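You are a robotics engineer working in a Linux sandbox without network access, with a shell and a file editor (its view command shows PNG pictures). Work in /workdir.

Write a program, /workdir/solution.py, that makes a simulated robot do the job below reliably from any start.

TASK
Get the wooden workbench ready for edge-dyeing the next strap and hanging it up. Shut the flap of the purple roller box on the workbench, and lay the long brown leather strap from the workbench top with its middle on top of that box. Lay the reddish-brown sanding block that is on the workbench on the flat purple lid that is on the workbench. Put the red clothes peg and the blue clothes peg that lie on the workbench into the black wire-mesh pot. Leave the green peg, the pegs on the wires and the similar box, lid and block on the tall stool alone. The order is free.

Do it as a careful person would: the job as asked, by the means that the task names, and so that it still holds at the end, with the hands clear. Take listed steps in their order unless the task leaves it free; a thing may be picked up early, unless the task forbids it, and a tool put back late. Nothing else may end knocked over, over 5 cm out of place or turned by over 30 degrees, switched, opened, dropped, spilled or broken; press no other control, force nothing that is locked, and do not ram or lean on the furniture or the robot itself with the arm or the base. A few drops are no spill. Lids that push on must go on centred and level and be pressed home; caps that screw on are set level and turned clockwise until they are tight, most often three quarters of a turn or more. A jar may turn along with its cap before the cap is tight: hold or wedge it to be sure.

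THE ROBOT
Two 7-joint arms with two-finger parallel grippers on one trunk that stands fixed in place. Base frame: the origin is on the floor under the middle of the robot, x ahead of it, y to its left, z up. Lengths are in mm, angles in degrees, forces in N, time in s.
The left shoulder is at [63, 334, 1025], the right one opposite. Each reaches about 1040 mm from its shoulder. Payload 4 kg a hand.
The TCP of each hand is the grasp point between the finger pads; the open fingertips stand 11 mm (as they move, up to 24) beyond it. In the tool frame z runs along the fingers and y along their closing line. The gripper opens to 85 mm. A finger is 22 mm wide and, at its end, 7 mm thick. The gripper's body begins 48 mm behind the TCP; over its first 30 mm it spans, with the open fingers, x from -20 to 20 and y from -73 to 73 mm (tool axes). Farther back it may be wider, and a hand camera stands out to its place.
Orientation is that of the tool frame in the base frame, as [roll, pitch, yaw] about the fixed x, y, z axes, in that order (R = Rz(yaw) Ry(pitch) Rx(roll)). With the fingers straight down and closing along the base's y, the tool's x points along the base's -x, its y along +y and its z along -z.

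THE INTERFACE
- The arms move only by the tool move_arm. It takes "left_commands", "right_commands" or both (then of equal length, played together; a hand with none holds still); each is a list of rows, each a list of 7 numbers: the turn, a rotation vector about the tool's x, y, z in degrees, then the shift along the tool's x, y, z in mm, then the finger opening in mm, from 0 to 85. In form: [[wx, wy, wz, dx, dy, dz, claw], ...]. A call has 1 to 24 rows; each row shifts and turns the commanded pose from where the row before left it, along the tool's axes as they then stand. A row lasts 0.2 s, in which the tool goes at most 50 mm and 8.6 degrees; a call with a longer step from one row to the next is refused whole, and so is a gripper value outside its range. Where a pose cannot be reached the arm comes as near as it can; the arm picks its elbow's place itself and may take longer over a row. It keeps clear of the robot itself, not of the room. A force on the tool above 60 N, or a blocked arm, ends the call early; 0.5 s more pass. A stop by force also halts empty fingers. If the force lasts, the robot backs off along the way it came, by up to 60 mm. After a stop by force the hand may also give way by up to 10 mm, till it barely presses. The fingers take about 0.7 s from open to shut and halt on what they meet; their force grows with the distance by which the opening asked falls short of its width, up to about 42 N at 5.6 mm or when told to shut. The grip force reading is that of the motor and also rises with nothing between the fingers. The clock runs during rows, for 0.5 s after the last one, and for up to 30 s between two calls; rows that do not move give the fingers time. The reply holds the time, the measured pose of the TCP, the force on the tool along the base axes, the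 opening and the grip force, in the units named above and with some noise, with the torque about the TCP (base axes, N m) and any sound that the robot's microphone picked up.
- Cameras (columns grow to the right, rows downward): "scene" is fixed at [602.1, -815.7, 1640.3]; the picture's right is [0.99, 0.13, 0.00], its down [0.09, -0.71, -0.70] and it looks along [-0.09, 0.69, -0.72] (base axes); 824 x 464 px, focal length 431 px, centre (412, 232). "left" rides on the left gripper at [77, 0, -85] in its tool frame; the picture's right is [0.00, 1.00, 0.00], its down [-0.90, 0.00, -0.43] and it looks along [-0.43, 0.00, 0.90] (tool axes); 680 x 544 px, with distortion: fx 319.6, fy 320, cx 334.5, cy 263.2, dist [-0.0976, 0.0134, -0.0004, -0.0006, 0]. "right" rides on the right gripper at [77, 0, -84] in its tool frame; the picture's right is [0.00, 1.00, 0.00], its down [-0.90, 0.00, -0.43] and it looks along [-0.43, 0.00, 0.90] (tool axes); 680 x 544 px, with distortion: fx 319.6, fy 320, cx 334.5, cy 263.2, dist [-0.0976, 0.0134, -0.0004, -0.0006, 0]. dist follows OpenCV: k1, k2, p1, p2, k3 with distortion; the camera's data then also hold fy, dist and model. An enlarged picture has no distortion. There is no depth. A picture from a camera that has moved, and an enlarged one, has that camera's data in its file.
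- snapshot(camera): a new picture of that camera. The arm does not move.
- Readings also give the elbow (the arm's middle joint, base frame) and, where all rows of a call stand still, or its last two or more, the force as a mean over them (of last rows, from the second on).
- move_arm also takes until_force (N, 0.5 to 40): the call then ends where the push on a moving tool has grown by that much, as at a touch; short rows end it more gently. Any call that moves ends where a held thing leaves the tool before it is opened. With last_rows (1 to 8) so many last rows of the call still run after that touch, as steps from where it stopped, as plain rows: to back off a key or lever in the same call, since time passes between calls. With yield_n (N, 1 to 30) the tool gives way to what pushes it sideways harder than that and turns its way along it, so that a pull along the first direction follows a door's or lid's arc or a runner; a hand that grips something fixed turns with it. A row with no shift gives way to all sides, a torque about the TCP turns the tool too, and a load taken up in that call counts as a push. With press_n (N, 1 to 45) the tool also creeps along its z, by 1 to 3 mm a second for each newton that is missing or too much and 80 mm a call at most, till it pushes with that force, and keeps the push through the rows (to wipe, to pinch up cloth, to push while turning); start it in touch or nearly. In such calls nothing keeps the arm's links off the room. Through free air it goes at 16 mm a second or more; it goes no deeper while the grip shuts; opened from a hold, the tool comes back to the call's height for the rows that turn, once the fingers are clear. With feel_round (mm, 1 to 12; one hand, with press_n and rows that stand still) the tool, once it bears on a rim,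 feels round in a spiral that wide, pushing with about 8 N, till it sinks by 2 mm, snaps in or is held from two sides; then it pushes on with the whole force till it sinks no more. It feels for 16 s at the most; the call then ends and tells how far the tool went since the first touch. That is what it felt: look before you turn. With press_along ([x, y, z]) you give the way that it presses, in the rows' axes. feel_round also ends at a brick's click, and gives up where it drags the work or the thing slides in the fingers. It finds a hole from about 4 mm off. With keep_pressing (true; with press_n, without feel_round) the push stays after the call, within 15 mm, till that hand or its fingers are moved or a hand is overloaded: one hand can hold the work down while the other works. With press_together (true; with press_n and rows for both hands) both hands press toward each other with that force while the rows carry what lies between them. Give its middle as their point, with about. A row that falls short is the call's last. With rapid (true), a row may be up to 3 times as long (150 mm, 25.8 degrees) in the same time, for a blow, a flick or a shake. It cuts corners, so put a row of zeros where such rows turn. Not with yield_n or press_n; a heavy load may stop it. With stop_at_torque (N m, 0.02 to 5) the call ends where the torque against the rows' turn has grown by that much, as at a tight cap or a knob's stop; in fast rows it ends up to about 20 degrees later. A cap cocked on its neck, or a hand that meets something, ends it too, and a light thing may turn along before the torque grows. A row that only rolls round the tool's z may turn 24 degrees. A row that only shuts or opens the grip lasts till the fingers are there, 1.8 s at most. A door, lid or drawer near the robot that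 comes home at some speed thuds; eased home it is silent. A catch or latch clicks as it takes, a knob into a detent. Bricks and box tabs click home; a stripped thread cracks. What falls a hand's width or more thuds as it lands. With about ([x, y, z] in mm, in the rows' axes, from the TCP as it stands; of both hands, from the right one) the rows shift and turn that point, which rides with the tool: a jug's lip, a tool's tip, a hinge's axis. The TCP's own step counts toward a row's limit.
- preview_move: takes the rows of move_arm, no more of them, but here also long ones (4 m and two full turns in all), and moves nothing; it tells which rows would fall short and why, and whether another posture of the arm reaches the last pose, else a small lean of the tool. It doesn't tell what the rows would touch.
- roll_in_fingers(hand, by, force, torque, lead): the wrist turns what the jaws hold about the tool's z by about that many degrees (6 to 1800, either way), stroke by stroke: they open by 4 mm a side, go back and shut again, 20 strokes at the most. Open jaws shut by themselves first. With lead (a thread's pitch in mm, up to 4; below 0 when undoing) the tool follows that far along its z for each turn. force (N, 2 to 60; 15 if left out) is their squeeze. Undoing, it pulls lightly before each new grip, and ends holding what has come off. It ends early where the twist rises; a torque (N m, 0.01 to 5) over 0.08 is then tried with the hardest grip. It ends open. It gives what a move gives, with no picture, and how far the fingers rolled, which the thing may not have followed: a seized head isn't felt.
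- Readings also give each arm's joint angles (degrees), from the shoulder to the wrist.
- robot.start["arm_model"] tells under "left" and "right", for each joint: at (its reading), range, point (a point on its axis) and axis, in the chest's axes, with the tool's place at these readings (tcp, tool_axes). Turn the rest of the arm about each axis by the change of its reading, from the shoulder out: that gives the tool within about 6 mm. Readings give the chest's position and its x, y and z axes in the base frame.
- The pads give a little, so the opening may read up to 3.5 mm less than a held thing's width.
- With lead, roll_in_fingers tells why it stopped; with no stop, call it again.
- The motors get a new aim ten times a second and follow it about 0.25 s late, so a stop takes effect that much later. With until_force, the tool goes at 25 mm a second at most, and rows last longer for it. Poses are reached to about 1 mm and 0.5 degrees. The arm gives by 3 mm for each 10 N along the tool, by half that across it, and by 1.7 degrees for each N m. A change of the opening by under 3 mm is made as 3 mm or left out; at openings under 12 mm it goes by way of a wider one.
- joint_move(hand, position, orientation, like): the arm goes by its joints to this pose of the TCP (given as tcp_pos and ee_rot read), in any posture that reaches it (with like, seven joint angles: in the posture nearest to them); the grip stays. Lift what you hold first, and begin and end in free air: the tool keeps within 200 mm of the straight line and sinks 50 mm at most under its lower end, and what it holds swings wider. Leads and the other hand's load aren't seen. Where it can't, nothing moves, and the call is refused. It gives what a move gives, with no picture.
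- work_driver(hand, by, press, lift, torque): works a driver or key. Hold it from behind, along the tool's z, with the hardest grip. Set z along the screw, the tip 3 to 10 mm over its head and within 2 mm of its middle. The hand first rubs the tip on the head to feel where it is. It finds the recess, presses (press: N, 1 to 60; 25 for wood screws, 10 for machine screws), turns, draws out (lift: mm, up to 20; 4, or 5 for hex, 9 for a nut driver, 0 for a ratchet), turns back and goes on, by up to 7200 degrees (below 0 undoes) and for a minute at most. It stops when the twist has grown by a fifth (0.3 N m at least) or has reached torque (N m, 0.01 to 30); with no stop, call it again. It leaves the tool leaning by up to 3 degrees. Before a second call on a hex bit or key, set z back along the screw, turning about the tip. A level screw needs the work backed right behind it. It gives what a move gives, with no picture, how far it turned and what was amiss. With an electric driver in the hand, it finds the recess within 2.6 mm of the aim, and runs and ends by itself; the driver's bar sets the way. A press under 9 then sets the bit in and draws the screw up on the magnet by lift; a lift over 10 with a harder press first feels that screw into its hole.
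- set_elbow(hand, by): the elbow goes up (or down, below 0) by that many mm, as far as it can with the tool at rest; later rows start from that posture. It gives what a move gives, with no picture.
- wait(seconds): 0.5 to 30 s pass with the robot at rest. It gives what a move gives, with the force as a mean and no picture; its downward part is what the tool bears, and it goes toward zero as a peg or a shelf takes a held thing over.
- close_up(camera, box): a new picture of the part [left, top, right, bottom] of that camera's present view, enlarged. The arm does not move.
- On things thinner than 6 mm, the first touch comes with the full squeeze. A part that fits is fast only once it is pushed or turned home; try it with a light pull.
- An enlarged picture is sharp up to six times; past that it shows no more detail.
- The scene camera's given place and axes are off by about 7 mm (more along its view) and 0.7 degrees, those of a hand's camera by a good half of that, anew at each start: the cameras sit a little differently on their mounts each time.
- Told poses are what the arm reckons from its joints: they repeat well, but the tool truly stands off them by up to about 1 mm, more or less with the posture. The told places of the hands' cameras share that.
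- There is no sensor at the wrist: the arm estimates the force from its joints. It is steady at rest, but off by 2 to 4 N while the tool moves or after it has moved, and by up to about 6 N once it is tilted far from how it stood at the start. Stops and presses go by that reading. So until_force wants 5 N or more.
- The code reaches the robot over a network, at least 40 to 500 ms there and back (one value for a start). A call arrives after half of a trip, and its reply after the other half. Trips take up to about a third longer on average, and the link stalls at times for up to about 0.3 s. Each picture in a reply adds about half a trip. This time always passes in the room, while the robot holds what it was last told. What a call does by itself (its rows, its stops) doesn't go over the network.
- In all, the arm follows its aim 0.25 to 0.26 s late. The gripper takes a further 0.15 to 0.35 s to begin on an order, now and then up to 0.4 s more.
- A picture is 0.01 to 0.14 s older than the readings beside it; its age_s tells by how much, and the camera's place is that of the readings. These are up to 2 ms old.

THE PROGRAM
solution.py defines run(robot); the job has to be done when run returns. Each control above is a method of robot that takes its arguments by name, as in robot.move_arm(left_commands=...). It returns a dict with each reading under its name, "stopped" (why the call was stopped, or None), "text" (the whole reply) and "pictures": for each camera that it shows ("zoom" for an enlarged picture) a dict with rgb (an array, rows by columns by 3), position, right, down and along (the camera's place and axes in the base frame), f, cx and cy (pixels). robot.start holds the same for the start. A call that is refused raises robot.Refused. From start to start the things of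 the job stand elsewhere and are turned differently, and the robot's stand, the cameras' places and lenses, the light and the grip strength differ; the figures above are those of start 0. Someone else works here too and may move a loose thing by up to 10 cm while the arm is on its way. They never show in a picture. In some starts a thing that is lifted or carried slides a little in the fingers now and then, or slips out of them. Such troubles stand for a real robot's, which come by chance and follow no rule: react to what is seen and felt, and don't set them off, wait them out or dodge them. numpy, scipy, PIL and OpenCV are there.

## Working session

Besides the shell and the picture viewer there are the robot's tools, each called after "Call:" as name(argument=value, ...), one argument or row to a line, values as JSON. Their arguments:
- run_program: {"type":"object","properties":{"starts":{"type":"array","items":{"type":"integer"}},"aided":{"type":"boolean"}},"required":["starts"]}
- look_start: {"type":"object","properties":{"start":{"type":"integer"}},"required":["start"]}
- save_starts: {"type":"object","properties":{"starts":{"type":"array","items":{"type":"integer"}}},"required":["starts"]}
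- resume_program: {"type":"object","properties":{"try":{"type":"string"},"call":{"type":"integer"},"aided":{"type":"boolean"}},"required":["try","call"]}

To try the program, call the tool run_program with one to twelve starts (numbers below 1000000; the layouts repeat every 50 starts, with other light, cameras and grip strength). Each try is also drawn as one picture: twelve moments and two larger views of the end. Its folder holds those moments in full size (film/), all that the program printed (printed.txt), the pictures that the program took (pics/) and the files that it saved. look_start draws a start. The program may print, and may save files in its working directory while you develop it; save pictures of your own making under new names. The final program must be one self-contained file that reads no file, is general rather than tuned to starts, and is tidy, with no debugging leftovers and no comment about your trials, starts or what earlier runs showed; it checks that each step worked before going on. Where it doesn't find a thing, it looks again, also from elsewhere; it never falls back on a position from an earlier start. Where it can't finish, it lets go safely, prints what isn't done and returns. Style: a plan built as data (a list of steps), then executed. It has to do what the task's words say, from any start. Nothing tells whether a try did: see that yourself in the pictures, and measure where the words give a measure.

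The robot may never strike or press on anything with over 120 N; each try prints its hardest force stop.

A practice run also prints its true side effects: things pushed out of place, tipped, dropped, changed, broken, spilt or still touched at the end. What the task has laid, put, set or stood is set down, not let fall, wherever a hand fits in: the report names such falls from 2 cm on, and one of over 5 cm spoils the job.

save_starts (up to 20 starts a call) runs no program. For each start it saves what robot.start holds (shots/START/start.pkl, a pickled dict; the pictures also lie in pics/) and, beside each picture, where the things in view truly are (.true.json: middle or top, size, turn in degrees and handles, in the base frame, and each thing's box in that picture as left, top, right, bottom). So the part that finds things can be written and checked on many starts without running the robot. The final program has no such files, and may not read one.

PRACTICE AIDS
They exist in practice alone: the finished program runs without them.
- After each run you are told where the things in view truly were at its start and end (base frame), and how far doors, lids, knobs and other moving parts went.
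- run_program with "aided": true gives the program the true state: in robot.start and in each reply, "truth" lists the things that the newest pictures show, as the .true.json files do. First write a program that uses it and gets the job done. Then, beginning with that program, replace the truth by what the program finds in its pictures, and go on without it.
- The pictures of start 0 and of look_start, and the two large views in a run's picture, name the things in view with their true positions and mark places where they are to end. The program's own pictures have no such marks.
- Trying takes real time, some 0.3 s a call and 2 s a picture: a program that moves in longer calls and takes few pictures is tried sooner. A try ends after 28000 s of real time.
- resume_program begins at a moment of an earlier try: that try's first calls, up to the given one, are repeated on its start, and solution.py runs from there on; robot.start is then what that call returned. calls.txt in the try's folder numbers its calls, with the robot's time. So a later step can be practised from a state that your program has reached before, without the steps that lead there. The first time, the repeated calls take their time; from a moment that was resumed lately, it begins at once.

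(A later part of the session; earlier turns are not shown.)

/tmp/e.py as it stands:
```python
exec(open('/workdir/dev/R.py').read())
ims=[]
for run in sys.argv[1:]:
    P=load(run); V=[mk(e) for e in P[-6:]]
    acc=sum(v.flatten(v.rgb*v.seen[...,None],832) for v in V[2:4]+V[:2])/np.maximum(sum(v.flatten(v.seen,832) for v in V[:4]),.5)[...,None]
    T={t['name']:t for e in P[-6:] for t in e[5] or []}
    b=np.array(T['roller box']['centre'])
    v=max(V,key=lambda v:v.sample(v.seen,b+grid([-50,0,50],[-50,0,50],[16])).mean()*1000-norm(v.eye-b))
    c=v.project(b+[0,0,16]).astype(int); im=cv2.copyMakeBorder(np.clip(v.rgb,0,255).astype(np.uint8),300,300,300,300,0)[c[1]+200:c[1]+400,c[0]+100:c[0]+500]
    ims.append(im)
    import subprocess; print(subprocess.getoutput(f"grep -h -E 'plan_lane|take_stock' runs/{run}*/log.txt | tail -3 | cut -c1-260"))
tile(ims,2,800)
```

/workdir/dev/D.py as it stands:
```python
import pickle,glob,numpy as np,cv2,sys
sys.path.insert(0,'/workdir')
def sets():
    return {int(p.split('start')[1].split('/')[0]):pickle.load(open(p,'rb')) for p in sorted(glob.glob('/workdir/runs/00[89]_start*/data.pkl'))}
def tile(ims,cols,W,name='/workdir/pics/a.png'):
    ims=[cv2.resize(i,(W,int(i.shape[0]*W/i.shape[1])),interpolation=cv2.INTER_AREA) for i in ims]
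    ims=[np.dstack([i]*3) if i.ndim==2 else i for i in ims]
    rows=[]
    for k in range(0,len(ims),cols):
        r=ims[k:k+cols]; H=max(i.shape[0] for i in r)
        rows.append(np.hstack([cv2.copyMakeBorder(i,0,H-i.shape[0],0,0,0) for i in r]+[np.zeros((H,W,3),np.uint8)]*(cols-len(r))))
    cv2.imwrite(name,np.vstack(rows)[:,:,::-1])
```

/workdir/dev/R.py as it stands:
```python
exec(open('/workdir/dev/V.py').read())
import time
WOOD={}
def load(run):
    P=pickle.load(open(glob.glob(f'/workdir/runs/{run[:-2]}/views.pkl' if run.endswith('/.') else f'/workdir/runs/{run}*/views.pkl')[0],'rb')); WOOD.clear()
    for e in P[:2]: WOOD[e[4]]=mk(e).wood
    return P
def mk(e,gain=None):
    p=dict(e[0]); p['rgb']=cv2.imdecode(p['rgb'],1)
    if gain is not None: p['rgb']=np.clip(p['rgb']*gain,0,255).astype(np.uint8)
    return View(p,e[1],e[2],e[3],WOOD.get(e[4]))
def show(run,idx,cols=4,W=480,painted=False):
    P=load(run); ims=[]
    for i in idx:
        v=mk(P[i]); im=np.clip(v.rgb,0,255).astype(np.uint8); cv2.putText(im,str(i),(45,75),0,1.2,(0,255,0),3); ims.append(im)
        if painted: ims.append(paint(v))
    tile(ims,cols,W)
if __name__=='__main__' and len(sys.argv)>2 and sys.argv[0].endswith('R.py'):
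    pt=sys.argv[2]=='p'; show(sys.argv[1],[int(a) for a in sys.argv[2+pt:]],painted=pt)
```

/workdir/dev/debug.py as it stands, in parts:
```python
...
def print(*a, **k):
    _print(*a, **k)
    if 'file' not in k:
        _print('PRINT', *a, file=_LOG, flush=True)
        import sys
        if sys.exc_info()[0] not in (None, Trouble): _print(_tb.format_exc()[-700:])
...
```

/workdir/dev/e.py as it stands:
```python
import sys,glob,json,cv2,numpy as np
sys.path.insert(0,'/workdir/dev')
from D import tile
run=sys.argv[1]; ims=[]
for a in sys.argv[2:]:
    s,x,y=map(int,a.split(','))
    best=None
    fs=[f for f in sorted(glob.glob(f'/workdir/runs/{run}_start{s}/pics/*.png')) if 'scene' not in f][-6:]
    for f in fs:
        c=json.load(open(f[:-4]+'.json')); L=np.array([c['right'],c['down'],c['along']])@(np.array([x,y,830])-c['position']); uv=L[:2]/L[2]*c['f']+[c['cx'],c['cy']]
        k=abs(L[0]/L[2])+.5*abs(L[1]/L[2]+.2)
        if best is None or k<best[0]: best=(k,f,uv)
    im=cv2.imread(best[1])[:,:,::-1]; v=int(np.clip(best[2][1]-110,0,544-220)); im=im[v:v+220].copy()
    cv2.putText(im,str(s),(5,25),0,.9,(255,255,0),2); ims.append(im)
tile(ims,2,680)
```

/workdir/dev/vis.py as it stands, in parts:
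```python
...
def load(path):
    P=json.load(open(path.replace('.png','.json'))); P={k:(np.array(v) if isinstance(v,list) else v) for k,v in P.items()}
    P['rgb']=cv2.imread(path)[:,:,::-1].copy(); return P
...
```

View /workdir/pics/a.png

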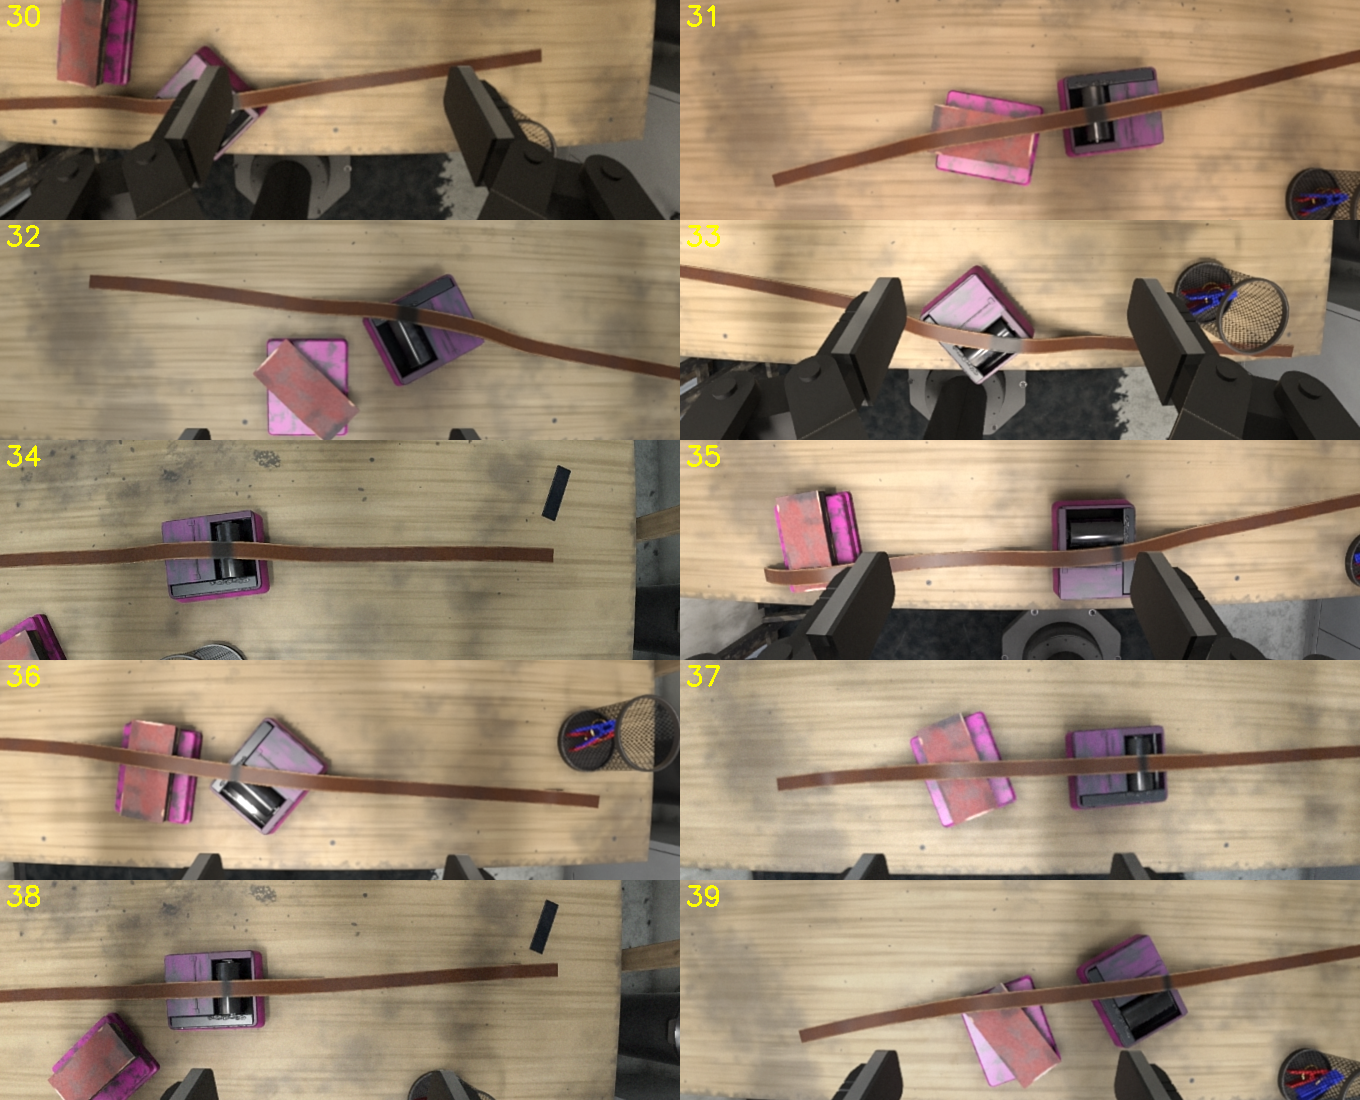

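Call:
run_program(
  starts=[40,41,42,43,44,45,46,47,48,49],
)

```text
start 40: the program ran to its end; ended at 340 s after 165 calls; force stops 0; side effects: none; picture: runs/036_start40/film.png
truly, at the start (base frame, mm): sanding block middle [575.0, 411.0, 808.0], turned -129.0 degrees; roller box lid middle [721.0, 232.0, 810.0], turned 32.0 degrees; clothes peg middle [740.0, -229.0, 806.0], turned -44.0 degrees; pen pot middle [684.0, -451.0, 849.0], turned 105.0 degrees; clothes peg middle [740.0, -349.0, 806.0], turned -45.0 degrees; roller box flap middle [620.0, -64.0, 858.0], turned to 115.0 degrees (shut 0.0, open 115.0); 19 mm leather strap middle [836.0, 35.0, 801.0], its own corners [[820.0, -121.0, 801.0], [854.0, -405.0, 801.0], [854.0, 475.0, 801.0], [835.0, 475.0, 801.0]], 100% lying open; roller box middle [680.0, -40.0, 816.0], turned 28.0 degrees
truly, at the end (base frame, mm): sanding block middle [721.0, 234.0, 828.0], turned -149.0 degrees; roller box lid middle [721.0, 232.0, 810.0], turned 32.0 degrees; clothes peg middle [682.0, -454.0, 823.0], turned -17.0 degrees; pen pot middle [684.0, -451.0, 849.0], turned 105.0 degrees; clothes peg middle [684.0, -456.0, 810.0], turned -21.0 degrees; roller box flap middle [656.0, -44.0, 831.0], turned to -0.0 degrees (shut 0.0, open 115.0); 19 mm leather strap middle [676.0, -48.0, 808.0], its own corners [[702.0, -196.0, 801.0], [794.0, -465.0, 801.0], [578.0, 375.0, 801.0], [559.0, 369.0, 801.0]], 100% lying open; roller box middle [680.0, -40.0, 816.0], turned 28.0 degrees; peg jaw middle [688.0, -456.0, 823.0], turned to -0.0 degrees (shut 0.0, open 27.0); peg jaw middle [689.0, -457.0, 810.0], turned to -0.0 degrees (shut 0.0, open 27.0)
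truly, parts that move: roller box flap turns from 0 (shut) to 115 (open) degrees: 115 at the start, -0 to 115 on the way, -0 at the end; peg jaw turns from 0 (shut) to 27 (open) degrees: -0 at the start, -0 to -0 on the way, -0 at the end; peg jaw turns from 0 (shut) to 27 (open) degrees: -0 at the start, -0 to -0 on the way, -0 at the end; dye roller turns from 0 (shut) to 360 (open) degrees: -0 at the start, -39.7 to -0 on the way, -39.7 at the end; peg jaw turns from 0 (shut) to 27 (open) degrees: -0 at the start, -0 to -0 on the way, -0 at the end; buckle prong turns from 0 (shut) to 170 (open) degrees: -0 at the start, -0 to -0 on the way, -0 at the end; buckle prong turns from 0 (shut) to 170 (open) degrees: -0 at the start, -0 to -0 on the way, -0 at the end; desk fan vanes turns from 0 (shut) to 180 (open) degrees: 0 at the start, 0 to 0 on the way, 0 at the end
all steps are done

start 41: the program ran to its end; ended at 379 s after 171 calls; force stops 0; side effects: none; picture: runs/036_start41/film.png
truly, at the start (base frame, mm): sanding block middle [592.0, 432.0, 808.0], turned -37.0 degrees; roller box lid middle [708.0, 229.0, 810.0], turned 87.0 degrees; clothes peg middle [690.0, -129.0, 806.0], turned -43.0 degrees; pen pot middle [542.0, -365.0, 849.0], turned 9.0 degrees; clothes peg middle [690.0, -249.0, 806.0], turned -43.0 degrees; roller box flap middle [609.0, -24.0, 858.0], turned to 115.0 degrees (shut 0.0, open 115.0); 19 mm leather strap middle [786.0, 135.0, 801.0], its own corners [[770.0, -21.0, 801.0], [804.0, -305.0, 801.0], [804.0, 575.0, 801.0], [785.0, 575.0, 801.0]], 100% lying open; roller box middle [566.0, 25.0, 816.0], turned 138.0 degrees; dye roller middle [548.0, 40.0, 821.0], turned to -0.0 degrees (shut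 0.0, open 360.0); peg jaw middle [695.0, -130.0, 806.0], turned to -0.0 degrees (shut 0.0, open 27.0); peg jaw middle [695.0, -250.0, 806.0], turned to -0.0 degrees (shut 0.0, open 27.0)
truly, at the end (base frame, mm): sanding block middle [704.0, 233.0, 828.0], turned -93.0 degrees; roller box lid middle [708.0, 229.0, 810.0], turned 87.0 degrees; clothes peg middle [534.0, -369.0, 823.0], turned 12.0 degrees; pen pot middle [542.0, -365.0, 849.0], turned 9.0 degrees; clothes peg middle [540.0, -369.0, 810.0], turned 6.0 degrees; roller box flap middle [580.0, 4.0, 831.0], turned to -0.0 degrees (shut 0.0, open 115.0); 19 mm leather strap middle [582.0, 23.0, 809.0], its own corners [[589.0, -127.0, 803.0], [636.0, -409.0, 801.0], [533.0, 456.0, 801.0], [514.0, 452.0, 801.0]], 100% lying open; roller box middle [567.0, 26.0, 816.0], turned 138.0 degrees; peg jaw middle [539.0, -370.0, 824.0], turned to -0.0 degrees (shut 0.0, open 27.0); peg jaw middle [546.0, -370.0, 810.0], turned to -0.0 degrees (shut 0.0, open 27.0)
truly, parts that move: roller box flap turns from 0 (shut) to 115 (open) degrees: 115 at the start, -0 to 115 on the way, -0 at the end; dye roller turns from 0 (shut) to 360 (open) degrees: -0 at the start, -0 to 7.8 on the way, 7.8 at the end; peg jaw turns from 0 (shut) to 27 (open) degrees: -0 at the start, -0 to -0 on the way, -0 at the end; peg jaw turns from 0 (shut) to 27 (open) degrees: -0 at the start, -0 to -0 on the way, -0 at the end; desk fan vanes turns from 0 (shut) to 180 (open) degrees: 0 at the start, 0 to 0 on the way, 0 at the end; peg jaw turns from 0 (shut) to 27 (open) degrees: -0 at the start, -0 to -0 on the way, -0 at the end; buckle prong turns from 0 (shut) to 170 (open) degrees: -0 at the start, -0 to -0 on the way, -0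 at the end; buckle prong turns from 0 (shut) to 170 (open) degrees: -0 at the start, -0 to -0 on the way, -0 at the end
all steps are done

start 42: the program ran to its end; ended at 338 s after 168 calls; force stops 0; side effects: none; picture: runs/036_start42/film.png
truly, at the start (base frame, mm): sanding block middle [663.0, 481.0, 808.0], turned 155.0 degrees; roller box lid middle [589.0, 140.0, 810.0], turned -131.0 degrees; clothes peg middle [740.0, -229.0, 806.0], turned -43.0 degrees; pen pot middle [645.0, -409.0, 849.0], turned 65.0 degrees; clothes peg middle [740.0, -349.0, 806.0], turned -44.0 degrees; roller box flap middle [713.0, -60.0, 858.0], turned to 115.0 degrees (shut 0.0, open 115.0); 19 mm leather strap middle [836.0, 35.0, 801.0], its own corners [[820.0, -121.0, 801.0], [854.0, -405.0, 801.0], [854.0, 475.0, 801.0], [835.0, 475.0, 801.0]], 100% lying open; roller box middle [733.0, 2.0, 816.0], turned 78.0 degrees
truly, at the end (base frame, mm): sanding block middle [595.0, 138.0, 828.0], turned 49.0 degrees; roller box lid middle [589.0, 140.0, 810.0], turned -131.0 degrees; clothes peg middle [653.0, -412.0, 824.0], turned -157.0 degrees; pen pot middle [645.0, -409.0, 849.0], turned 65.0 degrees; clothes peg middle [643.0, -409.0, 810.0], turned -144.0 degrees; roller box flap middle [721.0, -21.0, 831.0], turned to -0.0 degrees (shut 0.0, open 115.0); 19 mm leather strap middle [735.0, 7.0, 809.0], its own corners [[749.0, -143.0, 803.0], [830.0, -417.0, 801.0], [670.0, 438.0, 801.0], [652.0, 434.0, 801.0]], 100% lying open; roller box middle [734.0, 1.0, 816.0], turned 78.0 degrees; peg jaw middle [658.0, -415.0, 823.0], turned to -0.0 degrees (shut 0.0, open 27.0); peg jaw middle [648.0, -409.0, 810.0], turned to -0.0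 degrees (shut 0.0, open 27.0)
truly, parts that move: roller box flap turns from 0 (shut) to 115 (open) degrees: 115 at the start, -0 to 115 on the way, -0 at the end; dye roller turns from 0 (shut) to 360 (open) degrees: -0 at the start, -12.3 to -0 on the way, -12.3 at the end; peg jaw turns from 0 (shut) to 27 (open) degrees: -0 at the start, -0 to -0 on the way, -0 at the end; peg jaw turns from 0 (shut) to 27 (open) degrees: -0 at the start, -0 to -0 on the way, -0 at the end; desk fan vanes turns from 0 (shut) to 180 (open) degrees: 0 at the start, 0 to 0 on the way, 0 at the end; buckle prong turns from 0 (shut) to 170 (open) degrees: -0 at the start, -0 to -0 on the way, -0 at the end; peg jaw turns from 0 (shut) to 27 (open) degrees: -0 at the start, -0 to -0 on the way, -0 at the end; peg jaw turns from 0 (shut) to 27 (open) degrees: -0 at the start, -0 to -0 on the way, -0 at the end
all steps are done

start 43: the program ran to its end; ended at 353 s after 170 calls; force stops 0; side effects: none; picture: runs/036_start43/film.png
truly, at the start (base frame, mm): sanding block middle [669.0, 198.0, 808.0], turned 142.0 degrees; roller box lid middle [580.0, 22.0, 810.0], turned 115.0 degrees; clothes peg middle [740.0, -179.0, 806.0], turned -43.0 degrees; pen pot middle [569.0, -247.0, 849.0], turned 27.0 degrees; clothes peg middle [740.0, -299.0, 806.0], turned -45.0 degrees; roller box flap middle [683.0, 80.0, 858.0], turned to 115.0 degrees (shut 0.0, open 115.0); 19 mm leather strap middle [836.0, 85.0, 801.0], its own corners [[820.0, -71.0, 801.0], [854.0, -355.0, 801.0], [854.0, 525.0, 801.0], [835.0, 525.0, 801.0]], 100% lying open; roller box middle [745.0, 60.0, 816.0], turned -11.0 degrees
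truly, at the end (base frame, mm): sanding block middle [584.0, 18.0, 828.0], turned 100.0 degrees; roller box lid middle [580.0, 22.0, 810.0], turned 115.0 degrees; clothes peg middle [570.0, -246.0, 823.0], turned -131.0 degrees; pen pot middle [569.0, -247.0, 849.0], turned 27.0 degrees; clothes peg middle [569.0, -246.0, 810.0], turned -136.0 degrees; roller box flap middle [723.0, 72.0, 831.0], turned to -0.0 degrees (shut 0.0, open 115.0); 19 mm leather strap middle [747.0, 50.0, 808.0], its own corners [[734.0, -100.0, 801.0], [761.0, -384.0, 801.0], [756.0, 485.0, 801.0], [737.0, 484.0, 801.0]], 100% lying open; roller box middle [745.0, 60.0, 816.0], turned -11.0 degrees; peg jaw middle [576.0, -247.0, 823.0], turned to -0.0 degrees (shut 0.0, open 27.0); peg jaw middle [574.0, -247.0, 810.0], turned to -0.0 degrees (shut 0.0, open 27.0)
truly, parts that move: roller box flap turns from 0 (shut) to 115 (open) degrees: 115 at the start, -0 to 115 on the way, -0 at the end; dye roller turns from 0 (shut) to 360 (open) degrees: -0 at the start, -16.9 to -0 on the way, -16.9 at the end; peg jaw turns from 0 (shut) to 27 (open) degrees: -0 at the start, -0 to -0 on the way, -0 at the end; peg jaw turns from 0 (shut) to 27 (open) degrees: -0 at the start, -0 to -0 on the way, -0 at the end; desk fan vanes turns from 0 (shut) to 180 (open) degrees: 0 at the start, 0 to 0 on the way, 0 at the end; peg jaw turns from 0 (shut) to 27 (open) degrees: -0 at the start, -0 to -0 on the way, -0 at the end; peg jaw turns from 0 (shut) to 27 (open) degrees: -0 at the start, -0 to -0 on the way, -0 at the end; peg jaw turns from 0 (shut) to 27 (open) degrees: -0 at the start, -0 to -0 on the way, -0 at the end
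all steps are done

start 44: the program ran to its end; ended at 437 s after 211 calls; force stops 0; side effects: none; picture: runs/036_start44/film.png
truly, at the start (base frame, mm): sanding block middle [727.0, 391.0, 808.0], turned -136.0 degrees; roller box lid middle [736.0, 168.0, 810.0], turned -175.0 degrees; clothes peg middle [740.0, -179.0, 806.0], turned -44.0 degrees; pen pot middle [627.0, -198.0, 849.0], turned 128.0 degrees; clothes peg middle [740.0, -299.0, 806.0], turned -44.0 degrees; roller box flap middle [606.0, -17.0, 858.0], turned to 115.0 degrees (shut 0.0, open 115.0); 19 mm leather strap middle [836.0, 85.0, 801.0], its own corners [[820.0, -71.0, 801.0], [854.0, -355.0, 801.0], [854.0, 525.0, 801.0], [835.0, 525.0, 801.0]], 100% lying open; roller box middle [656.0, 24.0, 816.0], turned 46.0 degrees; dye roller middle [671.0, 41.0, 821.0], turned to -0.0 degrees (shut 0.0, open 360.0)
truly, at the end (base frame, mm): sanding block middle [739.0, 167.0, 828.0], turned -175.0 degrees; roller box lid middle [736.0, 168.0, 810.0], turned -175.0 degrees; clothes peg middle [618.0, -203.0, 824.0], turned 39.0 degrees; pen pot middle [626.0, -199.0, 849.0], turned 128.0 degrees; clothes peg middle [631.0, -197.0, 810.0], turned 16.0 degrees; roller box flap middle [635.0, 13.0, 831.0], turned to -0.0 degrees (shut 0.0, open 115.0); 19 mm leather strap middle [661.0, 8.0, 809.0], its own corners [[676.0, -142.0, 801.0], [753.0, -417.0, 801.0], [592.0, 437.0, 801.0], [573.0, 433.0, 801.0]], 100% lying open; roller box middle [657.0, 25.0, 816.0], turned 46.0 degrees
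truly, parts that move: roller box flap turns from 0 (shut) to 115 (open) degrees: 115 at the start, -0 to 115 on the way, -0 at the end; dye roller turns from 0 (shut) to 360 (open) degrees: -0 at the start, -14.7 to 6.9 on the way, -14.7 at the end; peg jaw turns from 0 (shut) to 27 (open) degrees: -0 at the start, -0 to -0 on the way, -0 at the end; peg jaw turns from 0 (shut) to 27 (open) degrees: -0 at the start, -0 to -0 on the way, -0 at the end; desk fan vanes turns from 0 (shut) to 180 (open) degrees: 0 at the start, 0 to 0 on the way, 0 at the end; peg jaw turns from 0 (shut) to 27 (open) degrees: -0 at the start, -0 to -0 on the way, -0 at the end; buckle prong turns from 0 (shut) to 170 (open) degrees: -0 at the start, -0 to -0 on the way, -0 at the end; buckle prong turns from 0 (shut) to 170 (open) degrees: -0 at the start, -0 to -0 on the way, -0 at the end
lay the sanding block on the lid: the left hand does not hold the block
lay the sanding block on the lid: the left hand does not hold the block
all steps are done

start 45: the program ran to its end; ended at 338 s after 165 calls; force stops 0; side effects: none; picture: runs/036_start45/film.png
truly, at the start (base frame, mm): sanding block middle [657.0, 196.0, 808.0], turned -157.0 degrees; roller box lid middle [639.0, 370.0, 810.0], turned -73.0 degrees; clothes peg middle [740.0, -229.0, 806.0], turned -44.0 degrees; pen pot middle [718.0, -480.0, 849.0], turned -95.0 degrees; clothes peg middle [740.0, -349.0, 806.0], turned -44.0 degrees; roller box flap middle [625.0, -74.0, 858.0], turned to 115.0 degrees (shut 0.0, open 115.0); 19 mm leather strap middle [836.0, 35.0, 801.0], its own corners [[820.0, -121.0, 801.0], [854.0, -405.0, 801.0], [854.0, 475.0, 801.0], [835.0, 475.0, 801.0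]], 100% lying open; roller box middle [635.0, -10.0, 816.0], turned 88.0 degrees
truly, at the end (base frame, mm): sanding block middle [639.0, 374.0, 828.0], turned -73.0 degrees; roller box lid middle [639.0, 370.0, 810.0], turned -73.0 degrees; clothes peg middle [723.0, -482.0, 823.0], turned -152.0 degrees; pen pot middle [718.0, -480.0, 849.0], turned -95.0 degrees; clothes peg middle [719.0, -481.0, 810.0], turned 176.0 degrees; roller box flap middle [627.0, -34.0, 831.0], turned to -0.0 degrees (shut 0.0, open 115.0); 19 mm leather strap middle [643.0, -15.0, 811.0], its own corners [[607.0, -161.0, 801.0], [581.0, -446.0, 801.0], [720.0, 409.0, 801.0], [702.0, 411.0, 804.0]], 100% lying open; roller box middle [635.0, -10.0, 816.0], turned 88.0 degrees; peg jaw middle [729.0, -483.0, 823.0], turned to -0.0 degrees (shut 0.0, open 27.0)
truly, parts that move: roller box flap turns from 0 (shut) to 115 (open) degrees: 115 at the start, -0 to 115 on the way, -0 at the end; dye roller turns from 0 (shut) to 360 (open) degrees: -0 at the start, -6.9 to 0.1 on the way, -6.9 at the end; peg jaw turns from 0 (shut) to 27 (open) degrees: -0 at the start, -0 to -0 on the way, -0 at the end; peg jaw turns from 0 (shut) to 27 (open) degrees: -0 at the start, -0 to -0 on the way, -0 at the end; desk fan vanes turns from 0 (shut) to 180 (open) degrees: 0 at the start, 0 to 0 on the way, 0 at the end; peg jaw turns from 0 (shut) to 27 (open) degrees: -0 at the start, -0 to -0 on the way, -0 at the end; peg jaw turns from 0 (shut) to 27 (open) degrees: -0 at the start, -0 to -0 on the way, -0 at the end; peg jaw turns from 0 (shut) to 27 (open) degrees: -0 at the start, -0 to -0 on the way, -0 at the end
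all steps are done

start 46: the program ran to its end; ended at 320 s after 167 calls; force stops 0; side effects: none; picture: runs/036_start46/film.png
truly, at the start (base frame, mm): sanding block middle [530.0, 326.0, 808.0], turned 128.0 degrees; roller box lid middle [530.0, 101.0, 810.0], turned -90.0 degrees; clothes peg middle [690.0, -179.0, 806.0], turned -43.0 degrees; pen pot middle [595.0, -486.0, 849.0], turned 52.0 degrees; clothes peg middle [690.0, -299.0, 806.0], turned -44.0 degrees; roller box flap middle [522.0, -46.0, 858.0], turned to 115.0 degrees (shut 0.0, open 115.0); 19 mm leather strap middle [786.0, 85.0, 801.0], its own corners [[770.0, -71.0, 801.0], [804.0, -355.0, 801.0], [804.0, 525.0, 801.0], [785.0, 525.0, 801.0]], 100% lying open; roller box middle [583.0, -67.0, 816.0], turned -12.0 degrees; dye roller middle [606.0, -71.0, 821.0], turned to -0.0 degrees (shut 0.0, open 360.0)
truly, at the end (base frame, mm): sanding block middle [530.0, 100.0, 828.0], turned 90.0 degrees; roller box lid middle [530.0, 101.0, 810.0], turned -89.0 degrees; clothes peg middle [600.0, -483.0, 824.0], turned -171.0 degrees; pen pot middle [595.0, -486.0, 849.0], turned 52.0 degrees; clothes peg middle [589.0, -493.0, 810.0], turned 33.0 degrees; roller box flap middle [561.0, -55.0, 831.0], turned to -0.0 degrees (shut 0.0, open 115.0); 19 mm leather strap middle [582.0, -69.0, 808.0], its own corners [[546.0, -214.0, 801.0], [527.0, -500.0, 801.0], [661.0, 359.0, 801.0], [642.0, 361.0, 801.0]], 100% lying open; roller box middle [583.0, -67.0, 816.0], turned -12.0 degrees; peg jaw middle [586.0, -498.0, 810.0], turned to -0.0 degrees (shut 0.0, open 27.0); peg jaw middle [601.0, -486.0, 819.0], turned to -0.0 degrees (shut 0.0, open 27.0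)
truly, parts that move: roller box flap turns from 0 (shut) to 115 (open) degrees: 115 at the start, -0 to 115 on the way, -0 at the end; dye roller turns from 0 (shut) to 360 (open) degrees: -0 at the start, -7.9 to -0 on the way, -7.9 at the end; peg jaw turns from 0 (shut) to 27 (open) degrees: -0 at the start, -0 to -0 on the way, -0 at the end; peg jaw turns from 0 (shut) to 27 (open) degrees: -0 at the start, -0 to -0 on the way, -0 at the end; desk fan vanes turns from 0 (shut) to 180 (open) degrees: 0 at the start, 0 to 0 on the way, 0 at the end; peg jaw turns from 0 (shut) to 27 (open) degrees: -0 at the start, -0 to -0 on the way, -0 at the end; buckle prong turns from 0 (shut) to 170 (open) degrees: -0 at the start, -0 to -0 on the way, -0 at the end; peg jaw turns from 0 (shut) to 27 (open) degrees: -0 at the start, -0 to -0 on the way, -0 at the end
all steps are done

start 47: the program ran to its end; ended at 338 s after 164 calls; force stops 0; side effects: none; picture: runs/036_start47/film.png
truly, at the start (base frame, mm): sanding block middle [756.0, 515.0, 808.0], turned 88.0 degrees; roller box lid middle [793.0, 163.0, 810.0], turned 123.0 degrees; clothes peg middle [790.0, -179.0, 806.0], turned -44.0 degrees; pen pot middle [690.0, -322.0, 849.0], turned -41.0 degrees; clothes peg middle [790.0, -299.0, 806.0], turned -45.0 degrees; roller box flap middle [693.0, 25.0, 858.0], turned to 115.0 degrees (shut 0.0, open 115.0); 19 mm leather strap middle [886.0, 85.0, 801.0], its own corners [[870.0, -71.0, 801.0], [904.0, -355.0, 801.0], [904.0, 525.0, 801.0], [885.0, 525.0, 801.0]], 100% lying open; roller box middle [711.0, -37.0, 816.0], turned -67.0 degrees
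truly, at the end (base frame, mm): sanding block middle [794.0, 165.0, 828.0], turned -42.0 degrees; roller box lid middle [793.0, 163.0, 810.0], turned 123.0 degrees; clothes peg middle [682.0, -324.0, 816.0], turned 8.0 degrees; pen pot middle [690.0, -322.0, 849.0], turned -41.0 degrees; clothes peg middle [700.0, -323.0, 810.0], turned 13.0 degrees; roller box flap middle [708.0, -12.0, 831.0], turned to -0.0 degrees (shut 0.0, open 115.0); 19 mm leather strap middle [723.0, -41.0, 809.0], its own corners [[741.0, -191.0, 801.0], [827.0, -464.0, 801.0], [644.0, 387.0, 801.0], [625.0, 382.0, 801.0]], 100% lying open; roller box middle [711.0, -37.0, 816.0], turned -67.0 degrees; peg jaw middle [686.0, -327.0, 819.0], turned to -0.0 degrees (shut 0.0, open 27.0)
truly, parts that move: roller box flap turns from 0 (shut) to 115 (open) degrees: 115 at the start, -0 to 115 on the way, -0 at the end; peg jaw turns from 0 (shut) to 27 (open) degrees: -0 at the start, -0 to -0 on the way, -0 at the end; peg jaw turns from 0 (shut) to 27 (open) degrees: -0 at the start, -0 to -0 on the way, -0 at the end; dye roller turns from 0 (shut) to 360 (open) degrees: -0 at the start, -9.1 to -0 on the way, -9.1 at the end; peg jaw turns from 0 (shut) to 27 (open) degrees: -0 at the start, -0 to -0 on the way, -0 at the end; desk fan vanes turns from 0 (shut) to 180 (open) degrees: 0 at the start, 0 to 0 on the way, 0 at the end; desk fan speed dial turns from 0 (shut) to 120 (open) degrees: 0 at the start, 0 to 0 on the way, 0 at the end; peg jaw turns from 0 (shut) to 27 (open) degrees: -0 at the start, -0 to -0 on the way, -0 at the end
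all steps are done

start 48: the program ran to its end; ended at 334 s after 165 calls; force stops 0; side effects: none; picture: runs/036_start48/film.png
truly, at the start (base frame, mm): sanding block middle [687.0, 246.0, 808.0], turned -159.0 degrees; roller box lid middle [666.0, 93.0, 810.0], turned -143.0 degrees; clothes peg middle [740.0, -229.0, 806.0], turned -44.0 degrees; pen pot middle [601.0, -126.0, 849.0], turned 64.0 degrees; clothes peg middle [740.0, -349.0, 806.0], turned -44.0 degrees; roller box flap middle [763.0, -7.0, 858.0], turned to 115.0 degrees (shut 0.0, open 115.0); 19 mm leather strap middle [836.0, 35.0, 801.0], its own corners [[820.0, -121.0, 801.0], [854.0, -405.0, 801.0], [854.0, 475.0, 801.0], [835.0, 475.0, 801.0]], 100% lying open; roller box middle [760.0, -72.0, 816.0], turned -86.0 degrees
truly, at the end (base frame, mm): sanding block middle [666.0, 95.0, 828.0], turned -142.0 degrees; roller box lid middle [666.0, 93.0, 810.0], turned -143.0 degrees; clothes peg middle [604.0, -127.0, 823.0], turned -153.0 degrees; pen pot middle [601.0, -126.0, 849.0], turned 65.0 degrees; clothes peg middle [601.0, -126.0, 810.0], turned -143.0 degrees; roller box flap middle [767.0, -48.0, 831.0], turned to -0.0 degrees (shut 0.0, open 115.0); 19 mm leather strap middle [762.0, -68.0, 809.0], its own corners [[734.0, -216.0, 802.0], [731.0, -502.0, 801.0], [817.0, 363.0, 801.0], [798.0, 364.0, 801.0]], 100% lying open; roller box middle [761.0, -73.0, 816.0], turned -86.0 degrees
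truly, parts that move: roller box flap turns from 0 (shut) to 115 (open) degrees: 115 at the start, -0 to 115 on the way, -0 at the end; peg jaw turns from 0 (shut) to 27 (open) degrees: -0 at the start, -0 to -0 on the way, -0 at the end; peg jaw turns from 0 (shut) to 27 (open) degrees: -0 at the start, -0 to -0 on the way, -0 at the end; dye roller turns from 0 (shut) to 360 (open) degrees: -0 at the start, -0 to 3.2 on the way, 3.2 at the end; peg jaw turns from 0 (shut) to 27 (open) degrees: -0 at the start, -0 to -0 on the way, -0 at the end; buckle prong turns from 0 (shut) to 170 (open) degrees: -0 at the start, -0 to -0 on the way, -0 at the end; peg jaw turns from 0 (shut) to 27 (open) degrees: -0 at the start, -0 to -0 on the way, -0 at the end; peg jaw turns from 0 (shut) to 27 (open) degrees: -0 at the start, -0 to -0 on the way, -0 at the end
all steps are done

start 49: the program ran to its end; ended at 341 s after 166 calls; force stops 0; side effects: none; picture: runs/036_start49/film.png
truly, at the start (base frame, mm): sanding block middle [755.0, 458.0, 808.0], turned -55.0 degrees; roller box lid middle [664.0, 157.0, 810.0], turned 92.0 degrees; clothes peg middle [740.0, -129.0, 806.0], turned -43.0 degrees; pen pot middle [641.0, -213.0, 849.0], turned 8.0 degrees; clothes peg middle [740.0, -249.0, 806.0], turned -45.0 degrees; roller box flap middle [696.0, -99.0, 858.0], turned to 115.0 degrees (shut 0.0, open 115.0); 19 mm leather strap middle [836.0, 135.0, 801.0], its own corners [[820.0, -21.0, 801.0], [854.0, -305.0, 801.0], [854.0, 575.0, 801.0], [835.0, 575.0, 801.0]], 100% lying open; roller box middle [632.0, -90.0, 816.0], turned 179.0 degrees; dye roller middle [609.0, -91.0, 821.0], turned to -0.0 degrees (shut 0.0, open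 360.0)
truly, at the end (base frame, mm): sanding block middle [664.0, 156.0, 828.0], turned -88.0 degrees; roller box lid middle [664.0, 157.0, 810.0], turned 92.0 degrees; clothes peg middle [651.0, -210.0, 825.0], turned -171.0 degrees; pen pot middle [641.0, -213.0, 849.0], turned 8.0 degrees; clothes peg middle [640.0, -218.0, 810.0], turned -155.0 degrees; roller box flap middle [656.0, -98.0, 831.0], turned to -0.0 degrees (shut 0.0, open 115.0); 19 mm leather strap middle [658.0, -75.0, 810.0], its own corners [[686.0, -224.0, 803.0], [784.0, -492.0, 801.0], [557.0, 349.0, 801.0], [539.0, 343.0, 801.0]], 100% lying open; roller box middle [632.0, -90.0, 816.0], turned 179.0 degrees
truly, parts that move: roller box flap turns from 0 (shut) to 115 (open) degrees: 115 at the start, -0 to 115 on the way, -0 at the end; dye roller turns from 0 (shut) to 360 (open) degrees: -0 at the start, -0.1 to -0 on the way, -0.1 at the end; peg jaw turns from 0 (shut) to 27 (open) degrees: -0 at the start, -0 to -0 on the way, -0 at the end; peg jaw turns from 0 (shut) to 27 (open) degrees: -0 at the start, -0 to -0 on the way, -0 at the end; peg jaw turns from 0 (shut) to 27 (open) degrees: -0 at the start, -0 to -0 on the way, -0 at the end; peg jaw turns from 0 (shut) to 27 (open) degrees: -0 at the start, -0 to -0 on the way, -0 at the end; peg jaw turns from 0 (shut) to 27 (open) degrees: -0 at the start, -0 to -0 on the way, -0 at the end; peg jaw turns from 0 (shut) to 27 (open) degrees: -0 at the start, -0 to -0 on the way, -0 at the end
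all steps are done
```

```bash
cd /workdir && python3 dev/e.py 036 40,680,-40 41,567,26 42,734,1 43,745,60 44,657,25 45,635,-10 46,583,-67 47,711,-37 48,761,-73 49,632,-90; cmp solution.py dev/final_v2.py && cmp solution.py runs/036_start49/solution.py && echo same; grep -n -i -E "left the tool|thud|slip" runs/036_start44/calls.txt | cut -c1-200 | head -5; head -3 runs/036_start44/calls.txt | cut -c1-150
```

```text
same
1 8.4 s joint_move
2 16.9 s joint_move
3 17.8 s move_arm
```

View /workdir/pics/a.png

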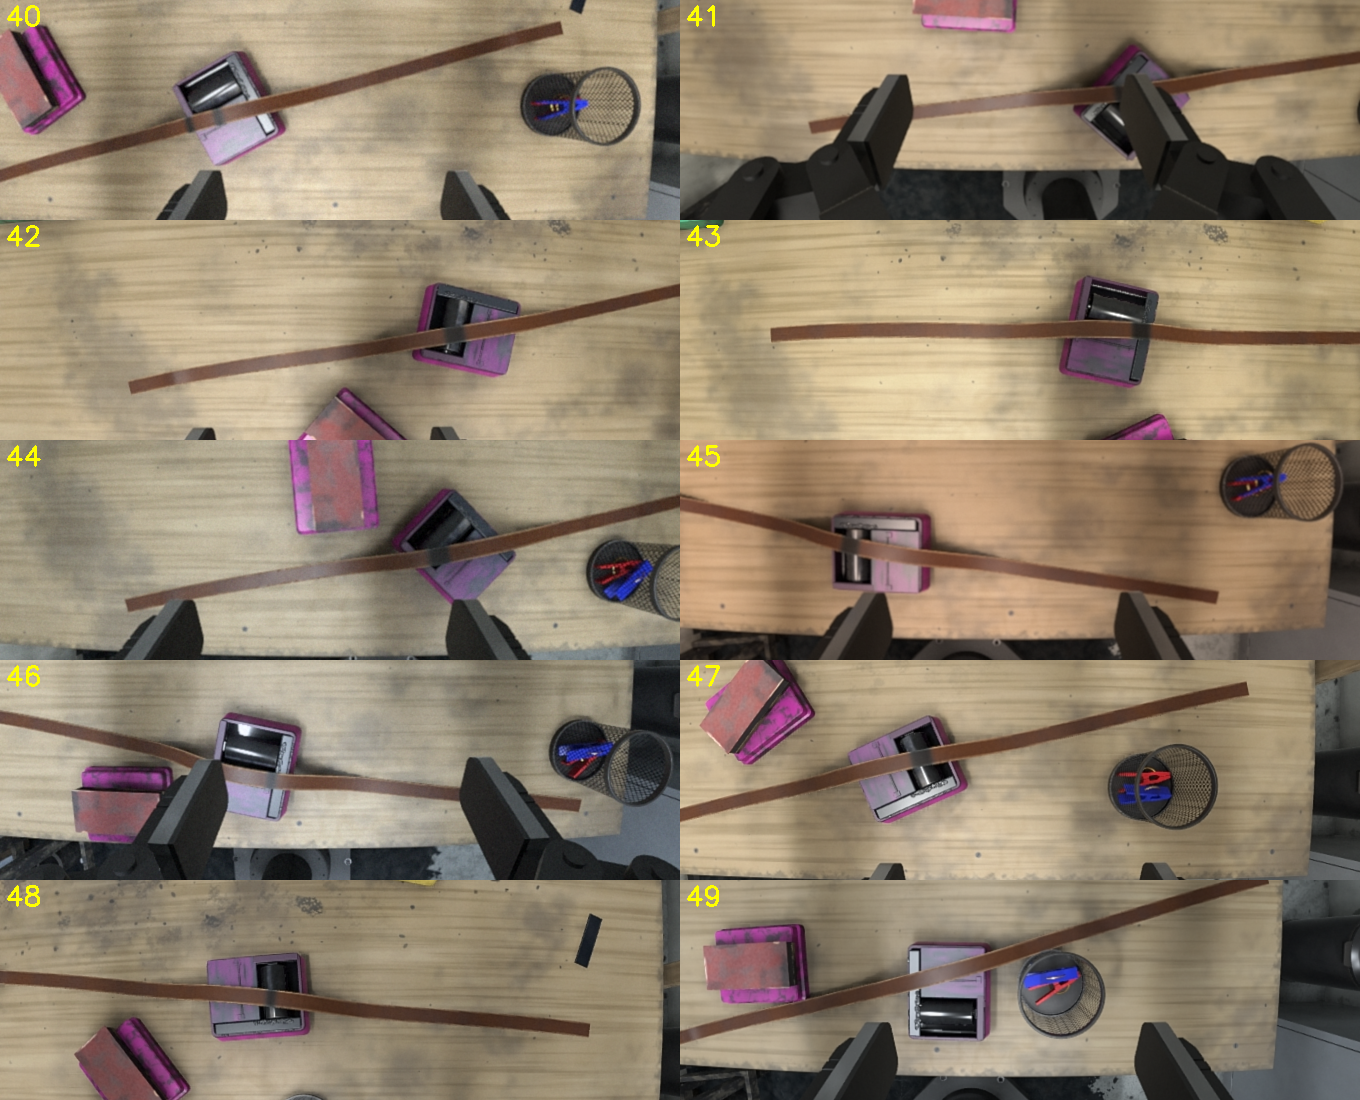

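```bash
cd /workdir && python3 - <<'EOF'
import glob,json,cv2,sys,numpy as np
sys.path.insert(0,'dev')
from D import tile
fs=sorted(glob.glob('runs/036_start44/pics/*left.png')); ims=[]
for f in fs:
    c=json.load(open(f[:-4]+'.json')); n=int(f.split('/')[-1][:3])
    if 100<n<215 and (c['along'][2]<-0.8 and abs(c['right'][1])<0.99 or abs(c['position'][1]-400)<8):
        im=cv2.imread(f)[:,:,::-1].copy(); cv2.putText(im,f"{n} z{c['position'][2]:.0f}",(5,40),0,1.4,(255,255,0),3); ims.append(im)
print(len(ims)); tile(ims[:12],4,320)
EOF
```

```text
9
```

View /workdir/pics/a.png

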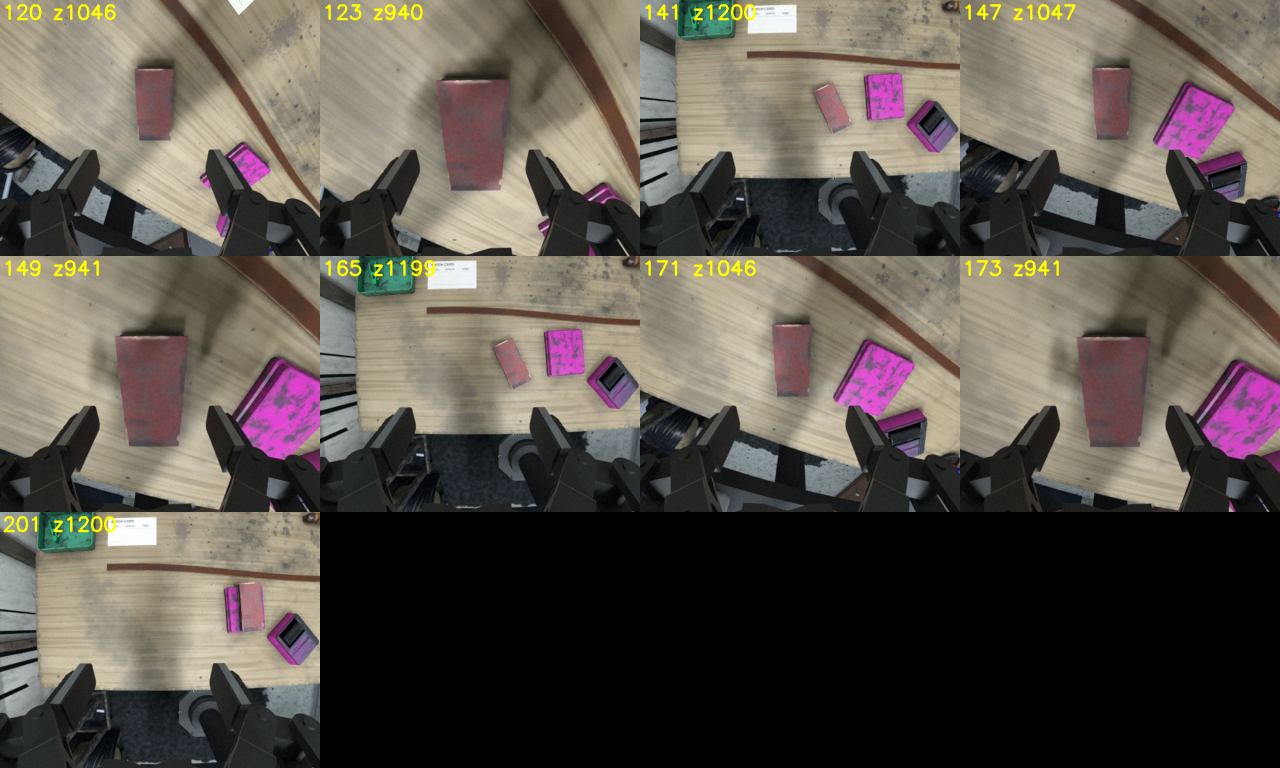

